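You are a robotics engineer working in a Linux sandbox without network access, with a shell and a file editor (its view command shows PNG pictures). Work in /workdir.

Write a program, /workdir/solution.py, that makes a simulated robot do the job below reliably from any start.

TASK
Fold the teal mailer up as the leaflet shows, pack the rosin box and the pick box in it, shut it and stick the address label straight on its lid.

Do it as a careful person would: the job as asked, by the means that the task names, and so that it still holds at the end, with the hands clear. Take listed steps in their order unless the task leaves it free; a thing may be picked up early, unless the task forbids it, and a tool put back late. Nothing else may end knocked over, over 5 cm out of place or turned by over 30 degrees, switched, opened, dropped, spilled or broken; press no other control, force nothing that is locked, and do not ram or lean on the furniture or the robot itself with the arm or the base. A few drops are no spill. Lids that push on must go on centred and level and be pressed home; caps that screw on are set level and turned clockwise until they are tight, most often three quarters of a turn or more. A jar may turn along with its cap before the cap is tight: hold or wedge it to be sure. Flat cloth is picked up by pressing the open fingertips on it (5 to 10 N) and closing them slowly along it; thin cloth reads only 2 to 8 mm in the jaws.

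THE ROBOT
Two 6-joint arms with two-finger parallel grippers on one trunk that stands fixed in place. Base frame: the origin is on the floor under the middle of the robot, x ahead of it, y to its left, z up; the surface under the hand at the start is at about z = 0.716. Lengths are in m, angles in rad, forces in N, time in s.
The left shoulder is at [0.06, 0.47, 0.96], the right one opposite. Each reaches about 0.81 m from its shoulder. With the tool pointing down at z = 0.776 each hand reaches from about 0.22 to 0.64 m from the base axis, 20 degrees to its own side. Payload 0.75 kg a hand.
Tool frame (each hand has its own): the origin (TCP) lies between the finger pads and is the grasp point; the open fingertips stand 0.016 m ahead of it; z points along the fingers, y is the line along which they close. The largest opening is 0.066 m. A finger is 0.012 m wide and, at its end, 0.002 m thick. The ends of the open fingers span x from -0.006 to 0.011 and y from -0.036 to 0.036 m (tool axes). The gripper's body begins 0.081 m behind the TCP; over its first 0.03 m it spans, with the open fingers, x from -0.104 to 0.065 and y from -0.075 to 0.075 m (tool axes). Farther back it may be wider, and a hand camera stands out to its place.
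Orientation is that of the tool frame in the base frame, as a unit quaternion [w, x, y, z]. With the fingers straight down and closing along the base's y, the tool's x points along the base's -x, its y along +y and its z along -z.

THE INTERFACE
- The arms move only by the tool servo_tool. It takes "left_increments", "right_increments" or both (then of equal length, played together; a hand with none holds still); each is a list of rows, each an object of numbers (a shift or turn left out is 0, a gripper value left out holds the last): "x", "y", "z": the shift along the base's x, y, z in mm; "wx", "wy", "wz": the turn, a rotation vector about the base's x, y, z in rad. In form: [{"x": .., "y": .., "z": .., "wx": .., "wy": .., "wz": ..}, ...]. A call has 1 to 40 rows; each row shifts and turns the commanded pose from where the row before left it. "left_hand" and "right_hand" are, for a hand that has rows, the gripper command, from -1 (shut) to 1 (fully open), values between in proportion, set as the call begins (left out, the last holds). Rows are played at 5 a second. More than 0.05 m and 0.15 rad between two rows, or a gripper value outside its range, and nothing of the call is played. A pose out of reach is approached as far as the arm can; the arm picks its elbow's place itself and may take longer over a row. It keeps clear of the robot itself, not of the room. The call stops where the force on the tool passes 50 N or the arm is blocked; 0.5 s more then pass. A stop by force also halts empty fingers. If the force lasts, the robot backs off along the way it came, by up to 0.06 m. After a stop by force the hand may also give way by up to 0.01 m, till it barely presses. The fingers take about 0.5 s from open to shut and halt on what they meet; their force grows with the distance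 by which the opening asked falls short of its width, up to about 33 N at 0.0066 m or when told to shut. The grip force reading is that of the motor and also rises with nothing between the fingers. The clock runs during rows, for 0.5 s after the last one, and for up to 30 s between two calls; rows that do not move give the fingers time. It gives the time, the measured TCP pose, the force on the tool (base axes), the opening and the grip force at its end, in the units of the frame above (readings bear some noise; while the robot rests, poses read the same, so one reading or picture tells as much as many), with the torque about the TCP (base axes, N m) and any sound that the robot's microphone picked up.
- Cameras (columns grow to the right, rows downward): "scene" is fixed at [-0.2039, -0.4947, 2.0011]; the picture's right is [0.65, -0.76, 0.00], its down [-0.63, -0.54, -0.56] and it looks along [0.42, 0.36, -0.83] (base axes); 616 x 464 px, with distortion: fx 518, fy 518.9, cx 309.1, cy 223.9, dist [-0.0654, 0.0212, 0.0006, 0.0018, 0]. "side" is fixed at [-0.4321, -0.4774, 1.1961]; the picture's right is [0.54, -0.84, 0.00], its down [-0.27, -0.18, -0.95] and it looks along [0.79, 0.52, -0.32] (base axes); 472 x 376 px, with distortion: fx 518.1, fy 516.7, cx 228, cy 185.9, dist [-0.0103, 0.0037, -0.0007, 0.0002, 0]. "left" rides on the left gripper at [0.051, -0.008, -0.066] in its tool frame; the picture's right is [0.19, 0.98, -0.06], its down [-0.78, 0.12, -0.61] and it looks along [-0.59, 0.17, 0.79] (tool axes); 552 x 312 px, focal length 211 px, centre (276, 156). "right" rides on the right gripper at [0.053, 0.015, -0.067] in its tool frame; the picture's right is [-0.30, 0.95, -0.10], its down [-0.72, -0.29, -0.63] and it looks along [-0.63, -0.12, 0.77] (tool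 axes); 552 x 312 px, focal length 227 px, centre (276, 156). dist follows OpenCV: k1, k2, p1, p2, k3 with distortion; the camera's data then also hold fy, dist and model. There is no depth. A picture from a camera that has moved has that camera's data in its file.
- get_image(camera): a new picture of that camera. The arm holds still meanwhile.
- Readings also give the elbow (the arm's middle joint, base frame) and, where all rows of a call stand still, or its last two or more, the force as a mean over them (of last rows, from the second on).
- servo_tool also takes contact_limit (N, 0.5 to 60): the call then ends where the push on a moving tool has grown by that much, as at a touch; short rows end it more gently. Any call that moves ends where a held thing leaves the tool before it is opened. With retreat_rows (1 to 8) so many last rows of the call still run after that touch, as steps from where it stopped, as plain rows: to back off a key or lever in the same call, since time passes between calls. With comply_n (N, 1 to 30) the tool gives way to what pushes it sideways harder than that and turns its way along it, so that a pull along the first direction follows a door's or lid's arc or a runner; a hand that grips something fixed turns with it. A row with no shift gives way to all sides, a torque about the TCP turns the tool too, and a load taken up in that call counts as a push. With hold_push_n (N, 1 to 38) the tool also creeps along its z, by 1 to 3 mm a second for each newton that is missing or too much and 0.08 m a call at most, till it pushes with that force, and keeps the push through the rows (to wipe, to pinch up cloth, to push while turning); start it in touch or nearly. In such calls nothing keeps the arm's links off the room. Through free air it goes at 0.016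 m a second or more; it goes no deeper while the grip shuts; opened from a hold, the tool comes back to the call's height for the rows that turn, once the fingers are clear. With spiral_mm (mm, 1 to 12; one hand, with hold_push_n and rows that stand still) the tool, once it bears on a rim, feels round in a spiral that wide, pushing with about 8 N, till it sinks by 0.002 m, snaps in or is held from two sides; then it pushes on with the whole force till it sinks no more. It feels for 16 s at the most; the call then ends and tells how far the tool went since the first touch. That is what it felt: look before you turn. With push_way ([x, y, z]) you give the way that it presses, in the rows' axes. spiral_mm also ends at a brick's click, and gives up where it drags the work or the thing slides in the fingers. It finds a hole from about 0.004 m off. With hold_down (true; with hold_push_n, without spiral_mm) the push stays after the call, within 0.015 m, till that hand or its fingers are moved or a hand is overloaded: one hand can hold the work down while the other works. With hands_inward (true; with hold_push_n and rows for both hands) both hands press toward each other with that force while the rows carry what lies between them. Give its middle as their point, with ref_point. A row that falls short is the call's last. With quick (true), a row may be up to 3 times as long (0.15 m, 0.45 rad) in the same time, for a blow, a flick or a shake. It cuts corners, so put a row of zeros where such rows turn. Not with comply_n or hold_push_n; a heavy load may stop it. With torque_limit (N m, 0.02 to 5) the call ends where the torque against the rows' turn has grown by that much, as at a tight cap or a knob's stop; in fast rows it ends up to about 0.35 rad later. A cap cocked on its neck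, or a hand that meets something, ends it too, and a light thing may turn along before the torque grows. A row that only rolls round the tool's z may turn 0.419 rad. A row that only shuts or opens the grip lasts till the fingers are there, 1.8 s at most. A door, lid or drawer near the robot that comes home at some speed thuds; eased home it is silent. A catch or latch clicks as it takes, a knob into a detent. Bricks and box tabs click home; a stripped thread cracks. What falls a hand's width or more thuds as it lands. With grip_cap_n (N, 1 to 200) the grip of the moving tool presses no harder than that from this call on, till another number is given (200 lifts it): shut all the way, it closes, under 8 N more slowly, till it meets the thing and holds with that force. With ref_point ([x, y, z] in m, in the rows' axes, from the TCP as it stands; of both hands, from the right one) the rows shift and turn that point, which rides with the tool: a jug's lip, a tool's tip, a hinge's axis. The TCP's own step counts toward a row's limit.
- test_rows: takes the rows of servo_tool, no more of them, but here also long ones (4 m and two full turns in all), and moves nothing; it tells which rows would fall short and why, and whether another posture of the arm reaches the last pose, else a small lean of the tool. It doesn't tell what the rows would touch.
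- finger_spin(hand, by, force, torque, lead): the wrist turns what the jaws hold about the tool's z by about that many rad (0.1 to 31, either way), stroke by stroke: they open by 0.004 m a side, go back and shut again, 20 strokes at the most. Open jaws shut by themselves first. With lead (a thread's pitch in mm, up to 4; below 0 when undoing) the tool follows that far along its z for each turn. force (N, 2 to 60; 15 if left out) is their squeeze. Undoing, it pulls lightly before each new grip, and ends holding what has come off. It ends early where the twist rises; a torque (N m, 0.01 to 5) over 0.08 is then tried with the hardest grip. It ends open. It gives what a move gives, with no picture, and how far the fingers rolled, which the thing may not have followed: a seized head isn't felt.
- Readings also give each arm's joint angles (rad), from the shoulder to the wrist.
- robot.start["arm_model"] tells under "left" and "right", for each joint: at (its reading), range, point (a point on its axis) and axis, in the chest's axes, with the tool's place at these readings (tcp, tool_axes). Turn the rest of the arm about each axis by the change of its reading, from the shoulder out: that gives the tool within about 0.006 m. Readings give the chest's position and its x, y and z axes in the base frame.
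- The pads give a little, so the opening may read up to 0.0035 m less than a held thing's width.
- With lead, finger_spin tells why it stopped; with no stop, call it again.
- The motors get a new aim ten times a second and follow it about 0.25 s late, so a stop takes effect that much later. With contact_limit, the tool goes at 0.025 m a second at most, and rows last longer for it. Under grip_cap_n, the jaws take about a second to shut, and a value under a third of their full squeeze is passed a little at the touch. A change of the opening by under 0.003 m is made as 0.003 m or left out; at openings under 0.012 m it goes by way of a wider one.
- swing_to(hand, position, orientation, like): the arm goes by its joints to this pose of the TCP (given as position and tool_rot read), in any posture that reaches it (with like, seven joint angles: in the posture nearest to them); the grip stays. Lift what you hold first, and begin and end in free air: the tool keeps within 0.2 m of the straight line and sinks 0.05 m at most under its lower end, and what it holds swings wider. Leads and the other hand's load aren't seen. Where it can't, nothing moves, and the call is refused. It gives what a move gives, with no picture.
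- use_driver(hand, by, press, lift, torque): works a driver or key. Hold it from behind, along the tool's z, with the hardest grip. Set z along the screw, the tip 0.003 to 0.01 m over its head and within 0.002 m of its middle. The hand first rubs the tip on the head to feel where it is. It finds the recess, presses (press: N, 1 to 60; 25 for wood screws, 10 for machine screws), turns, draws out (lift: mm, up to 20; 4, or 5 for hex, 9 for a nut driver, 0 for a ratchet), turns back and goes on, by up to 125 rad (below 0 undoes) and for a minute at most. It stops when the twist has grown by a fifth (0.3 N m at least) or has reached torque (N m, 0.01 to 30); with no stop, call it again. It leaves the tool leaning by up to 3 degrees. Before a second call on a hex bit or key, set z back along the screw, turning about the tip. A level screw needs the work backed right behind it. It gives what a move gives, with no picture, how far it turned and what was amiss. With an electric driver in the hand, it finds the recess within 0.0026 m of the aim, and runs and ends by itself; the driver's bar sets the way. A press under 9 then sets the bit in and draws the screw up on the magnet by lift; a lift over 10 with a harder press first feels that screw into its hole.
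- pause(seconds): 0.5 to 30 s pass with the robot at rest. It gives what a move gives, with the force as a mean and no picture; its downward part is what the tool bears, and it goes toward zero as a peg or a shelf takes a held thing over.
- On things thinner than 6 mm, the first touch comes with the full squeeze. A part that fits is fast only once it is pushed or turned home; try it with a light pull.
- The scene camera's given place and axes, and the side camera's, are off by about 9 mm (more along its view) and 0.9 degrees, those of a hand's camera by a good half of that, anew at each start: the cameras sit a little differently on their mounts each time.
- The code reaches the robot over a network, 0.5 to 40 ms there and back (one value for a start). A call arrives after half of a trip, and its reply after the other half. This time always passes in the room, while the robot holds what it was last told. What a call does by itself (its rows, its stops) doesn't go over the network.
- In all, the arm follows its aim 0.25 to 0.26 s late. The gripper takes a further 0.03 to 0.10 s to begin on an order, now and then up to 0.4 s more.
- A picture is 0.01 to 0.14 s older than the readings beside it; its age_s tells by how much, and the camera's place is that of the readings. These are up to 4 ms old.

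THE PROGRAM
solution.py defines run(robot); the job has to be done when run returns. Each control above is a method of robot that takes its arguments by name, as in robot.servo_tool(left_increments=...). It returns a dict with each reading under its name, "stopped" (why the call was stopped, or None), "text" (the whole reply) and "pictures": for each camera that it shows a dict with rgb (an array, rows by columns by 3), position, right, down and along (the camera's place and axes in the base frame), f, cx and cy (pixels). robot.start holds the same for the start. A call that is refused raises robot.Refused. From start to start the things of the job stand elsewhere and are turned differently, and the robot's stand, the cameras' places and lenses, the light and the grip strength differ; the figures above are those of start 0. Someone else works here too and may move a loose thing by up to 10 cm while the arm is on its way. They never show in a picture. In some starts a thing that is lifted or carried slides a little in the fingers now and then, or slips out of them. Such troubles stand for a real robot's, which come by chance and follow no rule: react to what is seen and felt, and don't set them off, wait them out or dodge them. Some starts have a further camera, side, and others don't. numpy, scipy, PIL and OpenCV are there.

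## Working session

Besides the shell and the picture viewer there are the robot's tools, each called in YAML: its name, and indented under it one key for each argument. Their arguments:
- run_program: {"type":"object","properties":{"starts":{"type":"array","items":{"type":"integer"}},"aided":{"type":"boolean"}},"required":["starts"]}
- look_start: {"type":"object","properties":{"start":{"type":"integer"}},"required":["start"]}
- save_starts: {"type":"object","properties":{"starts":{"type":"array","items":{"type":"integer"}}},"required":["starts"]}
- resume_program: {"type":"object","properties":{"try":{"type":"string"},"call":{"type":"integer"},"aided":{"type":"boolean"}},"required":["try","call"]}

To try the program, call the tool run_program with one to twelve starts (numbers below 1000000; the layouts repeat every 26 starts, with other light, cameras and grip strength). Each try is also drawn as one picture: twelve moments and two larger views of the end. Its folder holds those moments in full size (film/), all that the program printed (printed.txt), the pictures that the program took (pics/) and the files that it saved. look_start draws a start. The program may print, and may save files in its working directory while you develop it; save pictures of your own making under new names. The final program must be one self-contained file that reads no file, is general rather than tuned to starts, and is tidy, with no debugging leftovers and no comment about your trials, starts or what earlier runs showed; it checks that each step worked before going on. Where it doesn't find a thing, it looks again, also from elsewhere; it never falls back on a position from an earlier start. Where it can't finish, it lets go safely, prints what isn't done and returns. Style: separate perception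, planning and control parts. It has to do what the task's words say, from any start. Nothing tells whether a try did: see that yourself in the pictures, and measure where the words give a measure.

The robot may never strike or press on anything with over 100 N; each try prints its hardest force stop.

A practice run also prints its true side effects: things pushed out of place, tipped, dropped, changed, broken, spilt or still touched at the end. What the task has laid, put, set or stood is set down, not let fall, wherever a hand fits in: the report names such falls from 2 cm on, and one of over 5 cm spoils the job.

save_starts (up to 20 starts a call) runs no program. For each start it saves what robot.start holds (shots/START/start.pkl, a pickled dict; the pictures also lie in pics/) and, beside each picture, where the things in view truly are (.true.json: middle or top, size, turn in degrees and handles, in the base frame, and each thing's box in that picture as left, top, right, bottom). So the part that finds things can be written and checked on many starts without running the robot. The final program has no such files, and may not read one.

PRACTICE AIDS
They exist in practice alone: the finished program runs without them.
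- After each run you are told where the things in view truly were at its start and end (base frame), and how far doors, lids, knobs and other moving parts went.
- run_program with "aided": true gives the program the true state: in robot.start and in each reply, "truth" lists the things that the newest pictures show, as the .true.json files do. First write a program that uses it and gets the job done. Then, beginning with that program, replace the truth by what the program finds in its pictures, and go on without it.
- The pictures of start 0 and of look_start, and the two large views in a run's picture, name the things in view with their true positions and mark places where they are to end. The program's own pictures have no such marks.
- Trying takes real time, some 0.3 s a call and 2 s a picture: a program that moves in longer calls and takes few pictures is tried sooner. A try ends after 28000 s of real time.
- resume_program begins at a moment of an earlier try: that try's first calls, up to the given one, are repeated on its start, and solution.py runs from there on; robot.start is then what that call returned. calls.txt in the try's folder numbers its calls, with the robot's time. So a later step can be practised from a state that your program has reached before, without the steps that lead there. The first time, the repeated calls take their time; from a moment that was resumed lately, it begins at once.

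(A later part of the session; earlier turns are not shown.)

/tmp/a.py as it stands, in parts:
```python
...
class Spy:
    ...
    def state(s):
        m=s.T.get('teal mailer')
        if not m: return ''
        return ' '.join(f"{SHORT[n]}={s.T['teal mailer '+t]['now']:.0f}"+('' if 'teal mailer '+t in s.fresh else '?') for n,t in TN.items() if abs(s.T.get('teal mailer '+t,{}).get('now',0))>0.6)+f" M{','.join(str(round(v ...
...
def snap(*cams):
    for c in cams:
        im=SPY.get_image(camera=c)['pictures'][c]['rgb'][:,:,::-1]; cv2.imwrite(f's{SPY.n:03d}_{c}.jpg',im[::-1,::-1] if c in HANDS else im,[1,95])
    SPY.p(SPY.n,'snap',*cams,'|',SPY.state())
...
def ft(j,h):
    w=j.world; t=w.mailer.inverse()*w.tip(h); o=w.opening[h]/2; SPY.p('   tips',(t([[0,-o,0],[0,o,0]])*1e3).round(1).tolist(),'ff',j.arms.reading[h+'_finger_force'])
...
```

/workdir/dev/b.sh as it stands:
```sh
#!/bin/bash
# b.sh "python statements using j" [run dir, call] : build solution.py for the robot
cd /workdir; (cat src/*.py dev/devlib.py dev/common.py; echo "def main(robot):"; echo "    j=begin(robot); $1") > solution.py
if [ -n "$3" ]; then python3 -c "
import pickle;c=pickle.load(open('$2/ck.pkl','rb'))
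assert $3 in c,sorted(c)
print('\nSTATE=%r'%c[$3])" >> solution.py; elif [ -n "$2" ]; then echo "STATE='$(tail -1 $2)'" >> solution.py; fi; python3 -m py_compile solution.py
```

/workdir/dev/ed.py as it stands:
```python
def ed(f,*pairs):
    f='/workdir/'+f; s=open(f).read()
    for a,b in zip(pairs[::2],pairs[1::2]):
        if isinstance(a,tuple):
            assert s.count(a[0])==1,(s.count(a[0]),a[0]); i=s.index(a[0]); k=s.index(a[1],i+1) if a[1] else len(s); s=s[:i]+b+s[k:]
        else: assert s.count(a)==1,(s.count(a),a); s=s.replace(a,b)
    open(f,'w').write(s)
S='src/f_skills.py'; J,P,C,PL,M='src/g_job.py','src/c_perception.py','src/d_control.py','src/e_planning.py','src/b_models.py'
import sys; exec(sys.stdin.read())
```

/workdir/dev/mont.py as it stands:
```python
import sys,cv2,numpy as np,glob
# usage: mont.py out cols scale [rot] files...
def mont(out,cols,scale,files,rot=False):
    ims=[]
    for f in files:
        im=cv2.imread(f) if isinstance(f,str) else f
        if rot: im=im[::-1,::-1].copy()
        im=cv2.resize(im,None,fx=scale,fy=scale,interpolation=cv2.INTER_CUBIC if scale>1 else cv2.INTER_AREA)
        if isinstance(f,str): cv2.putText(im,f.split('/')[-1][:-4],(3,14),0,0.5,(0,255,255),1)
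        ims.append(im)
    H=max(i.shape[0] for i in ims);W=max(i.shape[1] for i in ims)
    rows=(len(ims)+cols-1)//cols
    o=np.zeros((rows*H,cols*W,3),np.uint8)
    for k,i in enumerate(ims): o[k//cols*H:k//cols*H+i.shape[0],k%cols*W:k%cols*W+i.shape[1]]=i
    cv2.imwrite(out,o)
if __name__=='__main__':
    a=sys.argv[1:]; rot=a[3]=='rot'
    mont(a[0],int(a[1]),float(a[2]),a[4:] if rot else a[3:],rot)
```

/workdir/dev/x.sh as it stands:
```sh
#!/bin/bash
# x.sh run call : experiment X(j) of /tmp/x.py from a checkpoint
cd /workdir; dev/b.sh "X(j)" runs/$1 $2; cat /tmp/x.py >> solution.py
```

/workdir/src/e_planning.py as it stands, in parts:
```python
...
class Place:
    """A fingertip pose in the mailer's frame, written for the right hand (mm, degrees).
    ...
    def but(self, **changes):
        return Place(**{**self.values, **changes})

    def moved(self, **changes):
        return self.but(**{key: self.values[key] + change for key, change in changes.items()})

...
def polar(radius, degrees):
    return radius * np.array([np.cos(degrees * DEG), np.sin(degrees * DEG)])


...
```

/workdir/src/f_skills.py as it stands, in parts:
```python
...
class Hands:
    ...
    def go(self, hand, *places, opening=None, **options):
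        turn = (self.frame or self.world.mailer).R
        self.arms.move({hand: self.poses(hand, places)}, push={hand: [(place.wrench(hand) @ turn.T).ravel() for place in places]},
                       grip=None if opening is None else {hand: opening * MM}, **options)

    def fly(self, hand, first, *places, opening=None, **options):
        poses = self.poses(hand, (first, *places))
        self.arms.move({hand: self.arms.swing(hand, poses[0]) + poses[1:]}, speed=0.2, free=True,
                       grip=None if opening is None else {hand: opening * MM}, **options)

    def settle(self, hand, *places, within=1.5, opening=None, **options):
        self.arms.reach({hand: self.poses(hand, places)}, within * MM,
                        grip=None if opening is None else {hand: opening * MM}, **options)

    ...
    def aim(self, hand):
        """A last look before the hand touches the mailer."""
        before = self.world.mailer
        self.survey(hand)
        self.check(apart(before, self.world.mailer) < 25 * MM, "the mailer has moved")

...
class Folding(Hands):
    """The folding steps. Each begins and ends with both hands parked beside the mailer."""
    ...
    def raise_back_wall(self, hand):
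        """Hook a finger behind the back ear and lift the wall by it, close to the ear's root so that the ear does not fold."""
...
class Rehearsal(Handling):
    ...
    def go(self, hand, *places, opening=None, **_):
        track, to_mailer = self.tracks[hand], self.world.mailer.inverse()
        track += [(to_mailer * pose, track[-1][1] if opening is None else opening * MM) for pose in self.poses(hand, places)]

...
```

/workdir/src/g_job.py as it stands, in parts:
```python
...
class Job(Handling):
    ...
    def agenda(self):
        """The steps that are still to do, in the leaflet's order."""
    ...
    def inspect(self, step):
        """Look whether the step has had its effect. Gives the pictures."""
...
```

resume_program:
  try: "110_start206"
  call: 125
  aided: true

```text
start 206: the program ran to its end; ended at 265 s after 18 calls; force stops 0; side effects: none; picture: runs/114_start206/film.png
truly, at the start (base frame, m): teal mailer middle [0.315, -0.035, 0.729], turned -116.0 degrees; rosin box middle [0.33, 0.259, 0.738], turned -90.0 degrees; teal mailer inside top [0.319, -0.036, 0.73], turned -116.0 degrees; pick box middle [0.422, 0.28, 0.738], turned 9.0 degrees; address label middle [0.341, -0.385, 0.802], turned -74.0 degrees; teal mailer left inner wall middle [0.402, 0.139, 0.729], turned to 0.0 degrees (shut 90.0, open 0.0); teal mailer right back ear middle [0.34, -0.174, 0.729], turned to 0.0 degrees (shut 90.0, open 0.0); teal mailer left wall top middle [0.386, 0.109, 0.729], turned to 0.0 degrees (shut 90.0, open 0.0); teal mailer right outer wall middle [0.259, -0.146, 0.729], turned to -0.0 degrees (shut 90.0, open 0.0); teal mailer back wall middle [0.392, -0.073, 0.729], turned to -0.0 degrees (shut 90.0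, open 0.0); teal mailer right wall top middle [0.244, -0.178, 0.729], turned to 0.0 degrees (shut 90.0, open 0.0); mailer leaflet middle [0.638, 0.4, 0.86], turned -95.0 degrees; teal mailer right lid wing middle [0.42, -0.204, 0.729], turned to 0.0 degrees (shut 90.0, open 0.0); teal mailer left outer wall middle [0.371, 0.077, 0.729], turned to -0.0 degrees (shut 90.0, open 0.0); teal mailer right inner wall middle [0.228, -0.208, 0.729], turned to 0.0 degrees (shut 90.0, open 0.0); teal mailer lid middle [0.467, -0.11, 0.729], turned to -0.0 degrees (shut 90.0, open 0.0)
truly, at the end (base frame, m): teal mailer middle [0.367, -0.039, 0.729], turned -88.0 degrees; rosin box middle [0.288, 0.299, 0.738], turned -90.0 degrees; teal mailer inside top [0.371, -0.039, 0.73], turned -88.0 degrees; pick box middle [0.451, 0.329, 0.738], turned 9.0 degrees; address label middle [0.341, -0.385, 0.802], turned -74.0 degrees; teal mailer left inner wall middle [0.359, 0.154, 0.729], turned to -0.0 degrees (shut 90.0, open 0.0); teal mailer right inner wall middle [0.375, -0.233, 0.729], turned to -0.0 degrees (shut 90.0, open 0.0); label feeder middle [0.38, -0.374, 0.765], turned -74.0 degrees; teal mailer left wall top middle [0.36, 0.12, 0.729], turned to 0.2 degrees (shut 90.0, open 0.0); teal mailer right wall top middle [0.373, -0.199, 0.729], turned to 0.2 degrees (shut 90.0, open 0.0); teal mailer right front ear middle [0.287, -0.157, 0.729], turned to 0.0 degrees (shut 90.0, open 0.0); teal mailer left front ear middle [0.278, 0.071, 0.729], turned to 0.0 degrees (shut 90.0, open 0.0); teal mailer left outer wall middle [0.361, 0.085, 0.729], turned to 0.0 degrees (shut 90.0, open 0.0); teal mailer right outer wall middle [0.372, -0.164, 0.729], turned to 0.0 degrees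 (shut 90.0, open 0.0); teal mailer left back ear middle [0.442, 0.077, 0.743], turned to -0.0 degrees (shut 90.0, open 0.0); teal mailer right back ear middle [0.452, -0.15, 0.743], turned to 0.0 degrees (shut 90.0, open 0.0)
truly, parts that move: teal mailer left inner wall turns from 90 (shut) to 0 (open) degrees: 0 at the start, 0 to 0 on the way, -0 at the end; teal mailer right back ear turns from 90 (shut) to 0 (open) degrees: 0 at the start, 0 to 0 on the way, 0 at the end; teal mailer left wall top turns from 90 (shut) to 0 (open) degrees: 0 at the start, 0 to 0.2 on the way, 0.2 at the end; teal mailer right outer wall turns from 90 (shut) to 0 (open) degrees: -0 at the start, -0 to -0 on the way, 0 at the end; teal mailer back wall turns from 90 (shut) to 0 (open) degrees: -0 at the start, -0 to 33.8 on the way, 28.2 at the end; teal mailer right wall top turns from 90 (shut) to 0 (open) degrees: 0 at the start, 0 to 0.2 on the way, 0.2 at the end; teal mailer right lid wing turns from 90 (shut) to 0 (open) degrees: 0 at the start, 0 to 0 on the way, 0 at the end; teal mailer left outer wall turns from 90 (shut) to 0 (open) degrees: -0 at the start, -0 to -0 on the way, 0 at the end
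```

```bash
cd /workdir && d=runs/$(ls runs | tail -1); echo $d; cut -c1-160 $d/log.txt
```

```text
runs/114_start206
# 125 raise_back_wall left
126 L -108,92,38 e-1,0,-3 w53.6 | back=5 lid=-2 M369,-39,729/-89 R288,299,738/-90 P451,329,738/9 A341,-385,802/-74
  see 680/843 err -1,0/-0.2
130 L -106,92,3 e1,0,-2 |
131 L -108,91,5 |
132 L -108,93,4 |
133 L -107,93,4 |
134 L -96,26,51 e4,-3,6 | back=34 LW=-1 M367,-38,729/-88
135 pause []
136 L -170,32,123 | back=28
137 L -225,-72,150 w65.8 |
138 R 46,-16,106 w59.8 | M367,-39,729/-88
139 R 224,-71,150 w66.1 |
  see 1133/1289 1133/1290 1131/1290 1133/1288 err -2,0/0.5
```

```bash
cd /workdir && cat > /tmp/x.py <<'E'

def X(j):
    hand='left'; raised=j.angle('back')
    reach, height = polar(65.2, raised)
    hook = Place(107, 54 + reach, max(height - 10, -1), out=5, fore=-6, aside=27)
    j.fly(hand, hook.moved(z=60), hook.moved(z=40), opening=54)
    j.aim(hand)
    j.settle(hand, hook.moved(z=15), hook.moved(z=3))
    SPY.p('raised',raised,'servo',(j.arms.servos[hand].state[6:]*1e3).round(1))
    bite = hook.moved(x=-7, y=-9, forward=2.5)
    path = [hook.but(press=3), hook.moved(x=-4, y=-2), hook.moved(x=-7, y=-4, inward=0.5), bite, bite.moved(z=1)]
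    for angle in np.linspace(raised + 11, 88, 7):
        fore = max(-6, angle - 68)
        reach, height = polar(61, angle) - polar(np.interp(angle, (45, 75), (2, 7)), 85 + fore)
        path.append(bite.but(y=51 + reach, z=height, fore=fore, out=np.interp(angle, (15, 60), (5, 22))))
    j.go(hand,*path[:5]); ft(j,hand); snap('left')
    for p in path[5:]:
        j.go(hand,p); ft(j,hand); snap('left')
    snap('side')
E
dev/x.sh 110_start206 125
```

```text
(no output)
```

resume_program:
  try: "110_start206"
  call: 125
  aided: true

```text
start 206: the program ran to its end; ended at 251 s after 22 calls; force stops 0; side effects: kit mailer is still touched; picture: runs/115_start206/film.png
truly, at the start (base frame, m): teal mailer middle [0.315, -0.035, 0.729], turned -116.0 degrees; rosin box middle [0.33, 0.259, 0.738], turned -90.0 degrees; teal mailer inside top [0.319, -0.036, 0.73], turned -116.0 degrees; pick box middle [0.422, 0.28, 0.738], turned 9.0 degrees; address label middle [0.341, -0.385, 0.802], turned -74.0 degrees; teal mailer left inner wall middle [0.402, 0.139, 0.729], turned to 0.0 degrees (shut 90.0, open 0.0); teal mailer right back ear middle [0.34, -0.174, 0.729], turned to 0.0 degrees (shut 90.0, open 0.0); teal mailer left wall top middle [0.386, 0.109, 0.729], turned to 0.0 degrees (shut 90.0, open 0.0); teal mailer right outer wall middle [0.259, -0.146, 0.729], turned to -0.0 degrees (shut 90.0, open 0.0); teal mailer back wall middle [0.392, -0.073, 0.729], turned to -0.0 degrees (shut 90.0, open 0.0); teal mailer right wall top middle [0.244, -0.178, 0.729], turned to 0.0 degrees (shut 90.0, open 0.0); mailer leaflet middle [0.638, 0.4, 0.86], turned -95.0 degrees; teal mailer right lid wing middle [0.42, -0.204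, 0.729], turned to 0.0 degrees (shut 90.0, open 0.0); teal mailer left outer wall middle [0.371, 0.077, 0.729], turned to -0.0 degrees (shut 90.0, open 0.0); teal mailer right inner wall middle [0.228, -0.208, 0.729], turned to 0.0 degrees (shut 90.0, open 0.0); teal mailer lid middle [0.467, -0.11, 0.729], turned to -0.0 degrees (shut 90.0, open 0.0)
truly, at the end (base frame, m): teal mailer middle [0.368, -0.038, 0.729], turned -88.0 degrees; rosin box middle [0.288, 0.299, 0.738], turned -90.0 degrees; teal mailer inside top [0.372, -0.038, 0.73], turned -88.0 degrees; pick box middle [0.451, 0.329, 0.738], turned 9.0 degrees; address label middle [0.341, -0.385, 0.802], turned -74.0 degrees; teal mailer left outer wall middle [0.364, 0.087, 0.729], turned to -0.0 degrees (shut 90.0, open 0.0); teal mailer right outer wall middle [0.371, -0.163, 0.729], turned to 0.0 degrees (shut 90.0, open 0.0); teal mailer left back ear middle [0.445, 0.078, 0.742], turned to -0.5 degrees (shut 90.0, open 0.0); teal mailer front wall middle [0.283, -0.041, 0.729], turned to 0.0 degrees (shut 90.0, open 0.0); teal mailer left wall top middle [0.363, 0.121, 0.729], turned to 0.2 degrees (shut 90.0, open 0.0); teal mailer right front ear middle [0.287, -0.154, 0.729], turned to 0.0 degrees (shut 90.0, open 0.0); teal mailer back wall middle [0.45, -0.036, 0.743], turned to 26.7 degrees (shut 90.0, open 0.0); teal mailer right wall top middle [0.372, -0.198, 0.729], turned to 0.2 degrees (shut 90.0, open 0.0); teal mailer left inner wall middle [0.362, 0.156, 0.729], turned to -0.0 degrees (shut 90.0, open 0.0); teal mailer right back ear middle [0.452, -0.15, 0.742], turned to 0.0 degrees (shut 90.0, open 0.0); teal mailer left front ear middle [0.28, 0.073, 0.729], turned to 0.0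 degrees (shut 90.0, open 0.0)
truly, parts that move: teal mailer left inner wall turns from 90 (shut) to 0 (open) degrees: 0 at the start, 0 to 0 on the way, -0 at the end; teal mailer right back ear turns from 90 (shut) to 0 (open) degrees: 0 at the start, 0 to 0 on the way, 0 at the end; teal mailer left wall top turns from 90 (shut) to 0 (open) degrees: 0 at the start, 0 to 0.2 on the way, 0.2 at the end; teal mailer right outer wall turns from 90 (shut) to 0 (open) degrees: -0 at the start, -0 to -0 on the way, 0 at the end; teal mailer back wall turns from 90 (shut) to 0 (open) degrees: -0 at the start, -0 to 72.7 on the way, 26.7 at the end; teal mailer right wall top turns from 90 (shut) to 0 (open) degrees: 0 at the start, 0 to 0.2 on the way, 0.2 at the end; teal mailer right lid wing turns from 90 (shut) to 0 (open) degrees: 0 at the start, 0 to 0 on the way, 0 at the end; teal mailer left outer wall turns from 90 (shut) to 0 (open) degrees: -0 at the start, -0 to -0 on the way, -0 at the end
```

```bash
cd /workdir && d=runs/$(ls runs | tail -1); echo $d; sed 's/ R288.*//' $d/log.txt | cut -c1-160; python3 dev/mont.py v/a.png 3 0.8 $d/s*_left.jpg
```

```text
runs/115_start206
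126 L -109,91,37 e-2,-2,-5 w53.6 | back=5 lid=-2 M369,-39,729/-89
  see 688/842 err -1,0/-0.2
130 L -107,92,3 |
raised 4.0 servo [ 2.8 21.6 10.   2.6  5.2  3.4  0.   3.4  2.4 14.4  7.4 -4. ]
131 L -102,85,8 e-2,2,5 F8,13,-2 w54.6 | back=10 LBE=1
   tips [[-101.6, 57.9, 10.4], [-101.6, 112.2, 5.0]] ff 2.6
132 snap left | back=10 lid=-2 LBE=1 M369,-39,729/-89
133 L -102,82,20 e-2,0,3 w54.2 | back=21 LBE=6
   tips [[-101.9, 55.3, 22.6], [-101.9, 109.2, 16.7]] ff 2.2
134 snap left | back=21 lid=-2 LBE=6 M369,-39,729/-89
135 L -104,79,25 e-4,1,-4 | back=24 LBE=9 M368,-39,729/-89
   tips [[-103.9, 52.3, 28.0], [-103.9, 106.2, 22.4]] ff 2.3
136 snap left | back=24 lid=-2 LBE=9 M368,-39,729/-89
137 L -105,71,38 e-5,0,-2 w54.6 | back=37 LBE=10 M368,-38,729/-88
   tips [[-105.0, 44.0, 40.8], [-104.9, 98.2, 34.7]] ff 2.7
138 snap left | back=37 lid=-2 LBE=10 M368,-38,729/-88
139 L -105,62,47 e-5,0,-1 w54.2 | back=49
   tips [[-104.5, 35.1, 50.0], [-104.7, 88.9, 44.0]] ff 1.8
140 snap left | back=49 lid=-2 LBE=10 M368,-38,729/-88
141 L -104,52,52 e-4,2,1 | back=60 LBE=13 LW=-5
   tips [[-104.1, 25.2, 54.4], [-104.5, 79.3, 50.4]] ff 1.8
142 snap left | back=60 lid=-2? LBE=13 LW=-5 M368,-38,729/-88
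143 L -104,41,52 e-4,2,3 | back=73
   tips [[-104.0, 14.2, 48.1], [-104.3, 68.0, 55.2]] ff 2.4
144 snap left | back=73 lid=-2? LBE=13 LW=-5 M368,-38,729/-88
145 L -99,25,49 e1,-5,4 w53.6 | back=27
   tips [[-99.3, -0.5, 39.6], [-98.6, 50.0, 57.7]] ff 0.2
146 snap left | back=27 lid=-2? LW=-5? M368,-38,729/-88
147 snap side | back=27 lid=-2? LW=-5? M368,-38,729/-88
```

View /workdir/v/a.png

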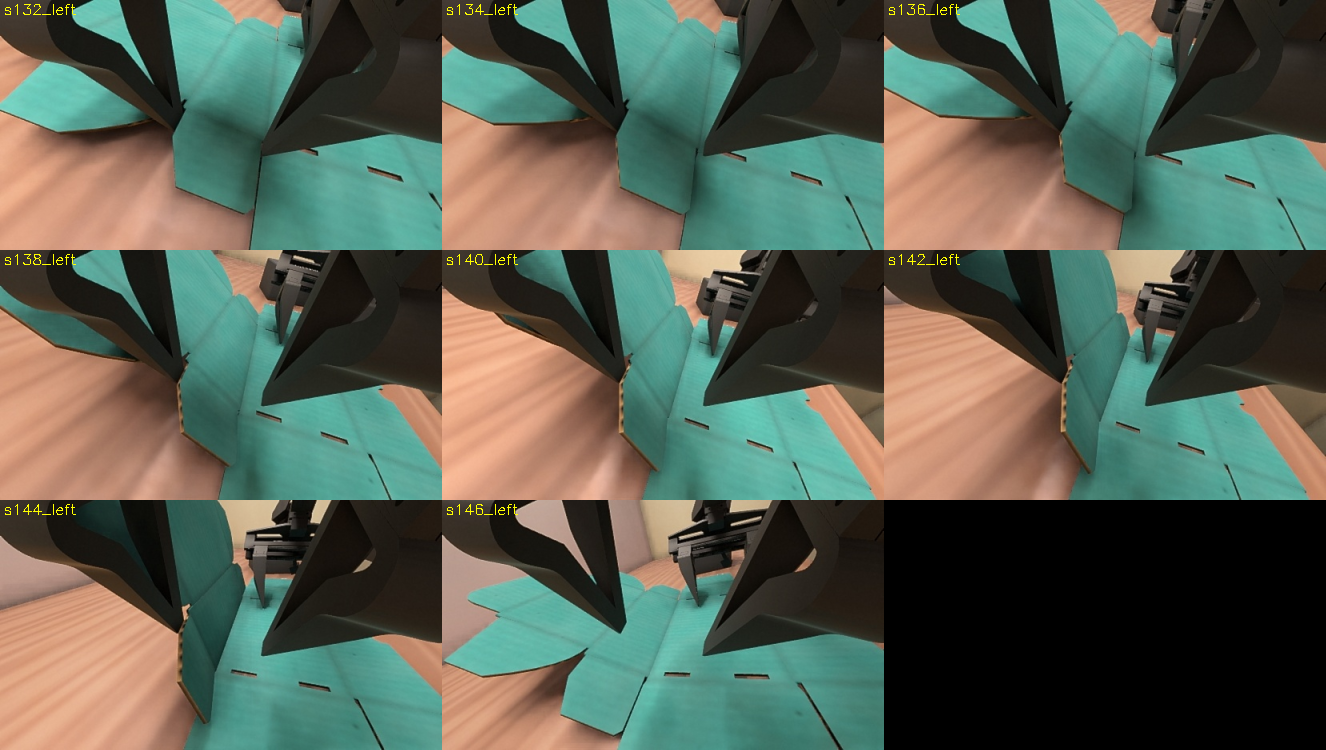

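```bash
cd /workdir && python3 dev/ed.py <<'E'
ed(S,"path.append(bite.but(y=51 + reach, z=height, fore=fore, out=np.interp(angle, (15, 60), (5, 22))))",
"""path.append(bite.but(y=51 + reach, z=height, fore=fore, out=np.interp(angle, (15, 60), (5, 22)),
                                 press=np.interp(angle, (50, 80), (0, 2.5))))""")
E
cat > /tmp/x.py <<'E'

def X(j):
    hold,pu=Folding.hold,Folding.pinch_up
    Folding.hold=lambda *a:None; Folding.pinch_up=lambda *a:None
    j.raise_back_wall('left'); j.inspect(j.agenda()[0])
    Folding.hold=hold
    j.raise_back_wall('left'); j.inspect(j.agenda()[0])
E
dev/x.sh 110_start206 125
```

```text
(no output)
```

resume_program:
  try: "110_start206"
  call: 125
  aided: true

```text
start 206: the program ran to its end; ended at 303 s after 39 calls; force stops 0; side effects: none; picture: runs/116_start206/film.png
truly, at the start (base frame, m): teal mailer middle [0.315, -0.035, 0.729], turned -116.0 degrees; rosin box middle [0.33, 0.259, 0.738], turned -90.0 degrees; teal mailer inside top [0.319, -0.036, 0.73], turned -116.0 degrees; pick box middle [0.422, 0.28, 0.738], turned 9.0 degrees; address label middle [0.341, -0.385, 0.802], turned -74.0 degrees; teal mailer left inner wall middle [0.402, 0.139, 0.729], turned to 0.0 degrees (shut 90.0, open 0.0); teal mailer right back ear middle [0.34, -0.174, 0.729], turned to 0.0 degrees (shut 90.0, open 0.0); teal mailer left wall top middle [0.386, 0.109, 0.729], turned to 0.0 degrees (shut 90.0, open 0.0); teal mailer right outer wall middle [0.259, -0.146, 0.729], turned to -0.0 degrees (shut 90.0, open 0.0); teal mailer back wall middle [0.392, -0.073, 0.729], turned to -0.0 degrees (shut 90.0, open 0.0); teal mailer right wall top middle [0.244, -0.178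, 0.729], turned to 0.0 degrees (shut 90.0, open 0.0); mailer leaflet middle [0.638, 0.4, 0.86], turned -95.0 degrees; teal mailer right lid wing middle [0.42, -0.204, 0.729], turned to 0.0 degrees (shut 90.0, open 0.0); teal mailer left outer wall middle [0.371, 0.077, 0.729], turned to -0.0 degrees (shut 90.0, open 0.0); teal mailer right inner wall middle [0.228, -0.208, 0.729], turned to 0.0 degrees (shut 90.0, open 0.0); teal mailer lid middle [0.467, -0.11, 0.729], turned to -0.0 degrees (shut 90.0, open 0.0)
truly, at the end (base frame, m): teal mailer middle [0.367, -0.04, 0.729], turned -88.0 degrees; rosin box middle [0.288, 0.299, 0.738], turned -90.0 degrees; teal mailer inside top [0.371, -0.04, 0.73], turned -88.0 degrees; pick box middle [0.451, 0.329, 0.738], turned 9.0 degrees; address label middle [0.341, -0.385, 0.802], turned -74.0 degrees; teal mailer left inner wall middle [0.36, 0.154, 0.729], turned to -0.0 degrees (shut 90.0, open 0.0); label feeder middle [0.38, -0.374, 0.765], turned -74.0 degrees; teal mailer right inner wall middle [0.375, -0.234, 0.729], turned to -0.0 degrees (shut 90.0, open 0.0); teal mailer left wall top middle [0.361, 0.12, 0.729], turned to 0.2 degrees (shut 90.0, open 0.0); teal mailer right wall top middle [0.374, -0.199, 0.729], turned to 0.2 degrees (shut 90.0, open 0.0); teal mailer left front ear middle [0.279, 0.071, 0.729], turned to 0.0 degrees (shut 90.0, open 0.0); teal mailer right front ear middle [0.288, -0.157, 0.729], turned to 0.0 degrees (shut 90.0, open 0.0); teal mailer left outer wall middle [0.363, 0.085, 0.729], turned to 0.0 degrees (shut 90.0, open 0.0); teal mailer right outer wall middle [0.372, -0.165, 0.729], turned to 0.0 degrees (shut 90.0, open 0.0); teal mailer left back ear middle [0.437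, 0.077, 0.752], turned to 8.9 degrees (shut 90.0, open 0.0); teal mailer right back ear middle [0.448, -0.15, 0.749], turned to 0.0 degrees (shut 90.0, open 0.0)
truly, parts that move: teal mailer left inner wall turns from 90 (shut) to 0 (open) degrees: 0 at the start, 0 to 0 on the way, -0 at the end; teal mailer right back ear turns from 90 (shut) to 0 (open) degrees: 0 at the start, 0 to 0 on the way, 0 at the end; teal mailer left wall top turns from 90 (shut) to 0 (open) degrees: 0 at the start, 0 to 0.2 on the way, 0.2 at the end; teal mailer right outer wall turns from 90 (shut) to 0 (open) degrees: -0 at the start, -0 to -0 on the way, 0 at the end; teal mailer back wall turns from 90 (shut) to 0 (open) degrees: -0 at the start, -0 to 87.7 on the way, 43 at the end; teal mailer right wall top turns from 90 (shut) to 0 (open) degrees: 0 at the start, 0 to 0.2 on the way, 0.2 at the end; teal mailer right lid wing turns from 90 (shut) to 0 (open) degrees: 0 at the start, -1.3 to 0 on the way, -1.3 at the end; teal mailer left outer wall turns from 90 (shut) to 0 (open) degrees: -0 at the start, -0 to -0 on the way, 0 at the end
```

```bash
cd /workdir && d=runs/$(ls runs | tail -1); echo $d; sed 's/ R288.*//' $d/log.txt | cut -c1-160
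```

```text
runs/116_start206
# 125 raise_back_wall left
126 L -109,91,37 e-2,-2,-5 w53.6 | back=5 lid=-2 M369,-39,729/-89
  see 688/842 err -1,0/-0.2
130 L -107,92,3 e0,0,-2 |
131 L -106,93,6 |
132 L -108,91,3 e-1,-1,-2 |
133 L -105,94,9 e2,2,4 |
134 L -102,30,48 e-2,1,3 w54.6 | back=85 LBE=13 LW=-8 M368,-38,729/-88
135 pause []
136 L -169,32,123 w53.6 | back=40 LW=-1
137 L -224,-72,151 w65.8 |
138 R 45,-16,106 w59.8 | M367,-40,729/-88
139 R 224,-71,150 w66.1 |
  see 1160/1310 1162/1310 1161/1306 1158/1307 err -2,0/0.5
# 143 raise_back_wall left
144 R 40,-15,16 w59.8 |
145 R 41,-16,5 F4,-5,23 |
146 R 41,-15,5 F0,-3,25 |
147 R 41,-15,5 F1,-5,34 |
148 L -106,76,73 e1,0,-2 w53.6 |
  see 656/820 656/824 err -1,0/0.3
152 L -108,77,40 e-1,0,2 | back=38
153 L -108,76,37 |
154 L -108,77,37 | back=37
155 L -102,30,47 e-2,1,2 w54.6 | back=88 LBE=20 LW=-4
156 pause []
157 L -172,15,124 e-2,0,-1 w53.6 | back=43 LBE=9 LW=-3?
158 L -224,-71,150 w65.8 | RW=-1
159 R 45,-14,106 |
160 R 225,-74,150 w66.1 |
  see 1172/1333 1169/1332 1174/1332 1174/1335 err 0,1/0.4
```

```bash
cd /workdir; cp -r src /tmp/src_bak12; dev/b.sh "j.work()"
```

```text
(no output)
```

run_program:
  starts: [260,261,264,265,268,269,271,275,276,277,278,283]
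  aided: true

```text
start 260: the program ran to its end; ended at 1268 s after 614 calls; force stops 0; side effects: none; picture: runs/117_start260/film.png
truly, at the start (base frame, m): teal mailer middle [0.327, -0.073, 0.718], turned -140.0 degrees; rosin box middle [0.395, 0.195, 0.727], turned -141.0 degrees; pick box middle [0.488, 0.203, 0.726], turned -116.0 degrees; address label middle [0.288, -0.418, 0.791], turned -102.0 degrees; teal mailer lid middle [0.435, -0.204, 0.718], turned to -0.0 degrees (shut 90.0, open 0.0); teal mailer tuck flap middle [0.486, -0.265, 0.718], turned to -0.0 degrees (shut 90.0, open 0.0); teal mailer right lid wing middle [0.354, -0.271, 0.718], turned to 0.0 degrees (shut 90.0, open 0.0); teal mailer back wall middle [0.382, -0.139, 0.718], turned to -0.0 degrees (shut 90.0, open 0.0); teal mailer left lid wing middle [0.516, -0.137, 0.718], turned to 0.0 degrees (shut 90.0, open 0.0); teal mailer left front ear middle [0.361, 0.064, 0.718], turned to -0.0 degrees (shut 90.0, open 0.0); teal mailer left back ear middle [0.468, -0.065, 0.718], turned to 0.0 degrees (shut 90.0, open 0.0); label feeder middle [0.328, -0.427, 0.754], turned -102.0 degrees; teal mailer left outer wall middle [0.424, 0.007, 0.718], turned to -0.0 degrees (shut 90.0, open 0.0); teal mailer front wall middle [0.273, -0.007, 0.718], turned to 0.0 degrees (shut 90.0, open 0.0); teal mailer left wall top middle [0.45, 0.029, 0.718], turned to 0.0 degrees (shut 90.0, open 0.0); teal mailer left inner wall middle [0.477, 0.051, 0.718], turned to 0.0 degrees (shut 90.0, open 0.0)
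truly, at the end (base frame, m): address label middle [0.392, 0.006, 0.78], turned -91.0 degrees; teal mailer right wall top middle [0.389, -0.07, 0.781], turned to 93.9 degrees (shut 90.0, open 0.0); teal mailer left wall top middle [0.399, 0.11, 0.781], turned to 93.2 degrees (shut 90.0, open 0.0); teal mailer right outer wall middle [0.388, -0.073, 0.75], turned to 89.6 degrees (shut 90.0, open 0.0); teal mailer left outer wall middle [0.399, 0.113, 0.75], turned to 89.6 degrees (shut 90.0, open 0.0); teal mailer right inner wall middle [0.389, -0.066, 0.749], turned to 85.5 degrees (shut 90.0, open 0.0); teal mailer left inner wall middle [0.399, 0.106, 0.749], turned to 86.1 degrees (shut 90.0, open 0.0); teal mailer left lid wing middle [0.4, 0.101, 0.755], turned to 92.6 degrees (shut 90.0, open 0.0); teal mailer right lid wing middle [0.39, -0.06, 0.755], turned to 94.6 degrees (shut 90.0, open 0.0); teal mailer lid middle [0.394, 0.02, 0.778], turned to 91.5 degrees (shut 90.0, open 0.0); teal mailer front wall middle [0.339, 0.023, 0.749], turned to 89.4 degrees (shut 90.0, open 0.0); label feeder middle [0.349, -0.431, 0.754], turned -93.0 degrees; mailer leaflet middle [0.768, 0.359, 0.849], turned -104.0 degrees
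truly, parts that move: teal mailer lid turns from 90 (shut) to 0 (open) degrees: -0 at the start, -4 to 91.5 on the way, 91.5 at the end; teal mailer tuck flap turns from 90 (shut) to 0 (open) degrees: -0 at the start, -0 to 125.7 on the way, 88.1 at the end; teal mailer right lid wing turns from 90 (shut) to 0 (open) degrees: 0 at the start, -13.7 to 172 on the way, 94.6 at the end; teal mailer back wall turns from 90 (shut) to 0 (open) degrees: -0 at the start, -0 to 145.3 on the way, 91 at the end; teal mailer left lid wing turns from 90 (shut) to 0 (open) degrees: 0 at the start, -1.4 to 166.2 on the way, 92.6 at the end; teal mailer left front ear turns from 90 (shut) to 0 (open) degrees: -0 at the start, -62.8 to 167.5 on the way, 90 at the end; teal mailer left back ear turns from 90 (shut) to 0 (open) degrees: 0 at the start, -34.1 to 167.4 on the way, 89.5 at the end; teal mailer left outer wall turns from 90 (shut) to 0 (open) degrees: -0 at the start, -2.2 to 90.6 on the way, 89.6 at the end

start 261: the program ran to its end; ended at 1285 s after 617 calls; force stops 0; side effects: none; picture: runs/117_start261/film.png
truly, at the start (base frame, m): teal mailer middle [0.352, -0.049, 0.725], turned -79.0 degrees; rosin box middle [0.333, 0.241, 0.735], turned -75.0 degrees; teal mailer inside top [0.356, -0.048, 0.726], turned -79.0 degrees; pick box middle [0.44, 0.221, 0.733], turned -79.0 degrees; address label middle [0.325, -0.386, 0.798], turned -107.0 degrees; teal mailer left inner wall middle [0.314, 0.141, 0.725], turned to 0.0 degrees (shut 90.0, open 0.0); teal mailer left back ear middle [0.412, 0.079, 0.725], turned to 0.0 degrees (shut 90.0, open 0.0); teal mailer left wall top middle [0.321, 0.108, 0.725], turned to 0.0 degrees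 (shut 90.0, open 0.0); teal mailer left outer wall middle [0.328, 0.074, 0.725], turned to -0.0 degrees (shut 90.0, open 0.0); teal mailer left lid wing middle [0.498, 0.087, 0.725], turned to 0.0 degrees (shut 90.0, open 0.0); teal mailer right wall top middle [0.383, -0.206, 0.725], turned to 0.0 degrees (shut 90.0, open 0.0); teal mailer right outer wall middle [0.376, -0.172, 0.725], turned to -0.0 degrees (shut 90.0, open 0.0); teal mailer right inner wall middle [0.389, -0.24, 0.725], turned to 0.0 degrees (shut 90.0, open 0.0); teal mailer right front ear middle [0.291, -0.177, 0.725], turned to -0.0 degrees (shut 90.0, open 0.0); teal mailer left front ear middle [0.247, 0.046, 0.725], turned to -0.0 degrees (shut 90.0, open 0.0); teal mailer right back ear middle [0.456, -0.145, 0.725], turned to 0.0 degrees (shut 90.0, open 0.0)
truly, at the end (base frame, m): address label middle [0.384, -0.015, 0.787], turned -87.0 degrees; teal mailer left wall top middle [0.382, 0.092, 0.788], turned to 93.1 degrees (shut 90.0, open 0.0); teal mailer right wall top middle [0.385, -0.088, 0.788], turned to 93.1 degrees (shut 90.0, open 0.0); teal mailer left outer wall middle [0.382, 0.095, 0.757], turned to 89.6 degrees (shut 90.0, open 0.0); teal mailer right outer wall middle [0.385, -0.092, 0.757], turned to 89.6 degrees (shut 90.0, open 0.0); teal mailer left inner wall middle [0.382, 0.088, 0.757], turned to 86.2 degrees (shut 90.0, open 0.0); teal mailer left lid wing middle [0.383, 0.082, 0.762], turned to 94.3 degrees (shut 90.0, open 0.0); teal mailer right inner wall middle [0.385, -0.085, 0.757], turned to 86.2 degrees (shut 90.0, open 0.0); teal mailer right lid wing middle [0.386, -0.079, 0.762], turned to 93.6 degrees (shut 90.0, open 0.0); label feeder middle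 [0.364, -0.396, 0.761], turned -108.0 degrees; teal mailer lid middle [0.384, 0.002, 0.786], turned to 91.5 degrees (shut 90.0, open 0.0); teal mailer front wall middle [0.329, 0.001, 0.756], turned to 89.4 degrees (shut 90.0, open 0.0); teal mailer back wall middle [0.437, 0.003, 0.757], turned to 91.0 degrees (shut 90.0, open 0.0); mailer leaflet middle [0.696, 0.435, 0.856], turned -100.0 degrees
truly, parts that move: teal mailer left inner wall turns from 90 (shut) to 0 (open) degrees: 0 at the start, 0 to 111.1 on the way, 86.2 at the end; teal mailer left back ear turns from 90 (shut) to 0 (open) degrees: 0 at the start, -30.1 to 166.4 on the way, 89.6 at the end; teal mailer left wall top turns from 90 (shut) to 0 (open) degrees: 0 at the start, -0.6 to 97.5 on the way, 93.1 at the end; teal mailer left outer wall turns from 90 (shut) to 0 (open) degrees: -0 at the start, -1.9 to 90.4 on the way, 89.6 at the end; teal mailer left lid wing turns from 90 (shut) to 0 (open) degrees: 0 at the start, -17.1 to 172 on the way, 94.3 at the end; teal mailer right wall top turns from 90 (shut) to 0 (open) degrees: 0 at the start, -0.1 to 98.5 on the way, 93.1 at the end; teal mailer right outer wall turns from 90 (shut) to 0 (open) degrees: -0 at the start, -0.1 to 90.4 on the way, 89.6 at the end; teal mailer right inner wall turns from 90 (shut) to 0 (open) degrees: 0 at the start, 0 to 110.8 on the way, 86.2 at the end

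start 264: the program ran to its end; ended at 1685 s after 848 calls; force stops 0; side effects: none; picture: runs/117_start264/film.png
truly, at the start (base frame, m): teal mailer middle [0.334, -0.062, 0.722], turned -101.0 degrees; rosin box middle [0.232, 0.219, 0.732], turned -75.0 degrees; teal mailer inside top [0.338, -0.063, 0.724], turned -101.0 degrees; pick box middle [0.33, 0.224, 0.731], turned 91.0 degrees; address label middle [0.354, -0.413, 0.796], turned -59.0 degrees; teal mailer left inner wall middle [0.371, 0.128, 0.722], turned to 0.0 degrees (shut 90.0, open 0.0); teal mailer left wall top middle [0.365, 0.095, 0.722], turned to 0.0 degrees (shut 90.0, open 0.0); teal mailer left outer wall middle [0.358, 0.06, 0.722], turned to -0.0 degrees (shut 90.0, open 0.0); teal mailer left back ear middle [0.438, 0.033, 0.722], turned to 0.0 degrees (shut 90.0, open 0.0); teal mailer left front ear middle [0.273, 0.065, 0.722], turned to -0.0 degrees (shut 90.0, open 0.0); teal mailer left lid wing middle [0.521, 0.009, 0.722], turned to 0.0 degrees (shut 90.0, open 0.0); teal mailer right outer wall middle [0.311, -0.185, 0.722], turned to -0.0 degrees (shut 90.0, open 0.0); teal mailer right wall top middle [0.304, -0.22, 0.722], turned to 0.0 degrees (shut 90.0, open 0.0); teal mailer right back ear middle [0.396, -0.19, 0.722], turned to 0.0 degrees (shut 90.0, open 0.0); teal mailer right front ear middle [0.231, -0.158, 0.722], turned to -0.0 degrees (shut 90.0, open 0.0); teal mailer back wall middle [0.419, -0.079, 0.722], turned to -0.0 degrees (shut 90.0, open 0.0)
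truly, at the end (base frame, m): address label middle [0.394, 0.002, 0.786], turned -89.0 degrees; teal mailer left wall top middle [0.392, 0.111, 0.785], turned to 92.9 degrees (shut 90.0, open 0.0); teal mailer right wall top middle [0.392, -0.07, 0.785], turned to 93.3 degrees (shut 90.0, open 0.0); teal mailer left outer wall middle [0.392, 0.114, 0.754], turned to 89.6 degrees (shut 90.0, open 0.0); teal mailer right outer wall middle [0.392, -0.073, 0.754], turned to 89.6 degrees (shut 90.0, open 0.0); teal mailer left inner wall middle [0.392, 0.107, 0.754], turned to 86.4 degrees (shut 90.0, open 0.0); teal mailer right inner wall middle [0.392, -0.066, 0.754], turned to 86.0 degrees (shut 90.0, open 0.0); teal mailer right lid wing middle [0.394, -0.061, 0.76], turned to 91.8 degrees (shut 90.0, open 0.0); teal mailer left lid wing middle [0.393, 0.101, 0.76], turned to 93.7 degrees (shut 90.0, open 0.0); label feeder middle [0.389, -0.392, 0.758], turned -59.0 degrees; teal mailer lid middle [0.393, 0.021, 0.783], turned to 91.5 degrees (shut 90.0, open 0.0); teal mailer front wall middle [0.338, 0.021, 0.754], turned to 89.4 degrees (shut 90.0, open 0.0); mailer leaflet middle [0.537, 0.494, 0.854], turned -76.0 degrees
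truly, parts that move: teal mailer left inner wall turns from 90 (shut) to 0 (open) degrees: 0 at the start, -0.1 to 138.2 on the way, 86.4 at the end; teal mailer left wall top turns from 90 (shut) to 0 (open) degrees: 0 at the start, -0.2 to 95.1 on the way, 92.9 at the end; teal mailer left outer wall turns from 90 (shut) to 0 (open) degrees: -0 at the start, -0.1 to 90.5 on the way, 89.6 at the end; teal mailer left back ear turns from 90 (shut) to 0 (open) degrees: 0 at the start, -33.9 to 167.7 on the way, 89.5 at the end; teal mailer left front ear turns from 90 (shut) to 0 (open) degrees: -0 at the start, -36.7 to 164.9 on the way, 90 at the end; teal mailer left lid wing turns from 90 (shut) to 0 (open) degrees: 0 at the start, -15.1 to 168.3 on the way, 93.7 at the end; teal mailer right outer wall turns from 90 (shut) to 0 (open) degrees: -0 at the start, -13 to 90.4 on the way, 89.6 at the end; teal mailer right wall top turns from 90 (shut) to 0 (open) degrees: 0 at the start, 0 to 96.5 on the way, 93.3 at the end
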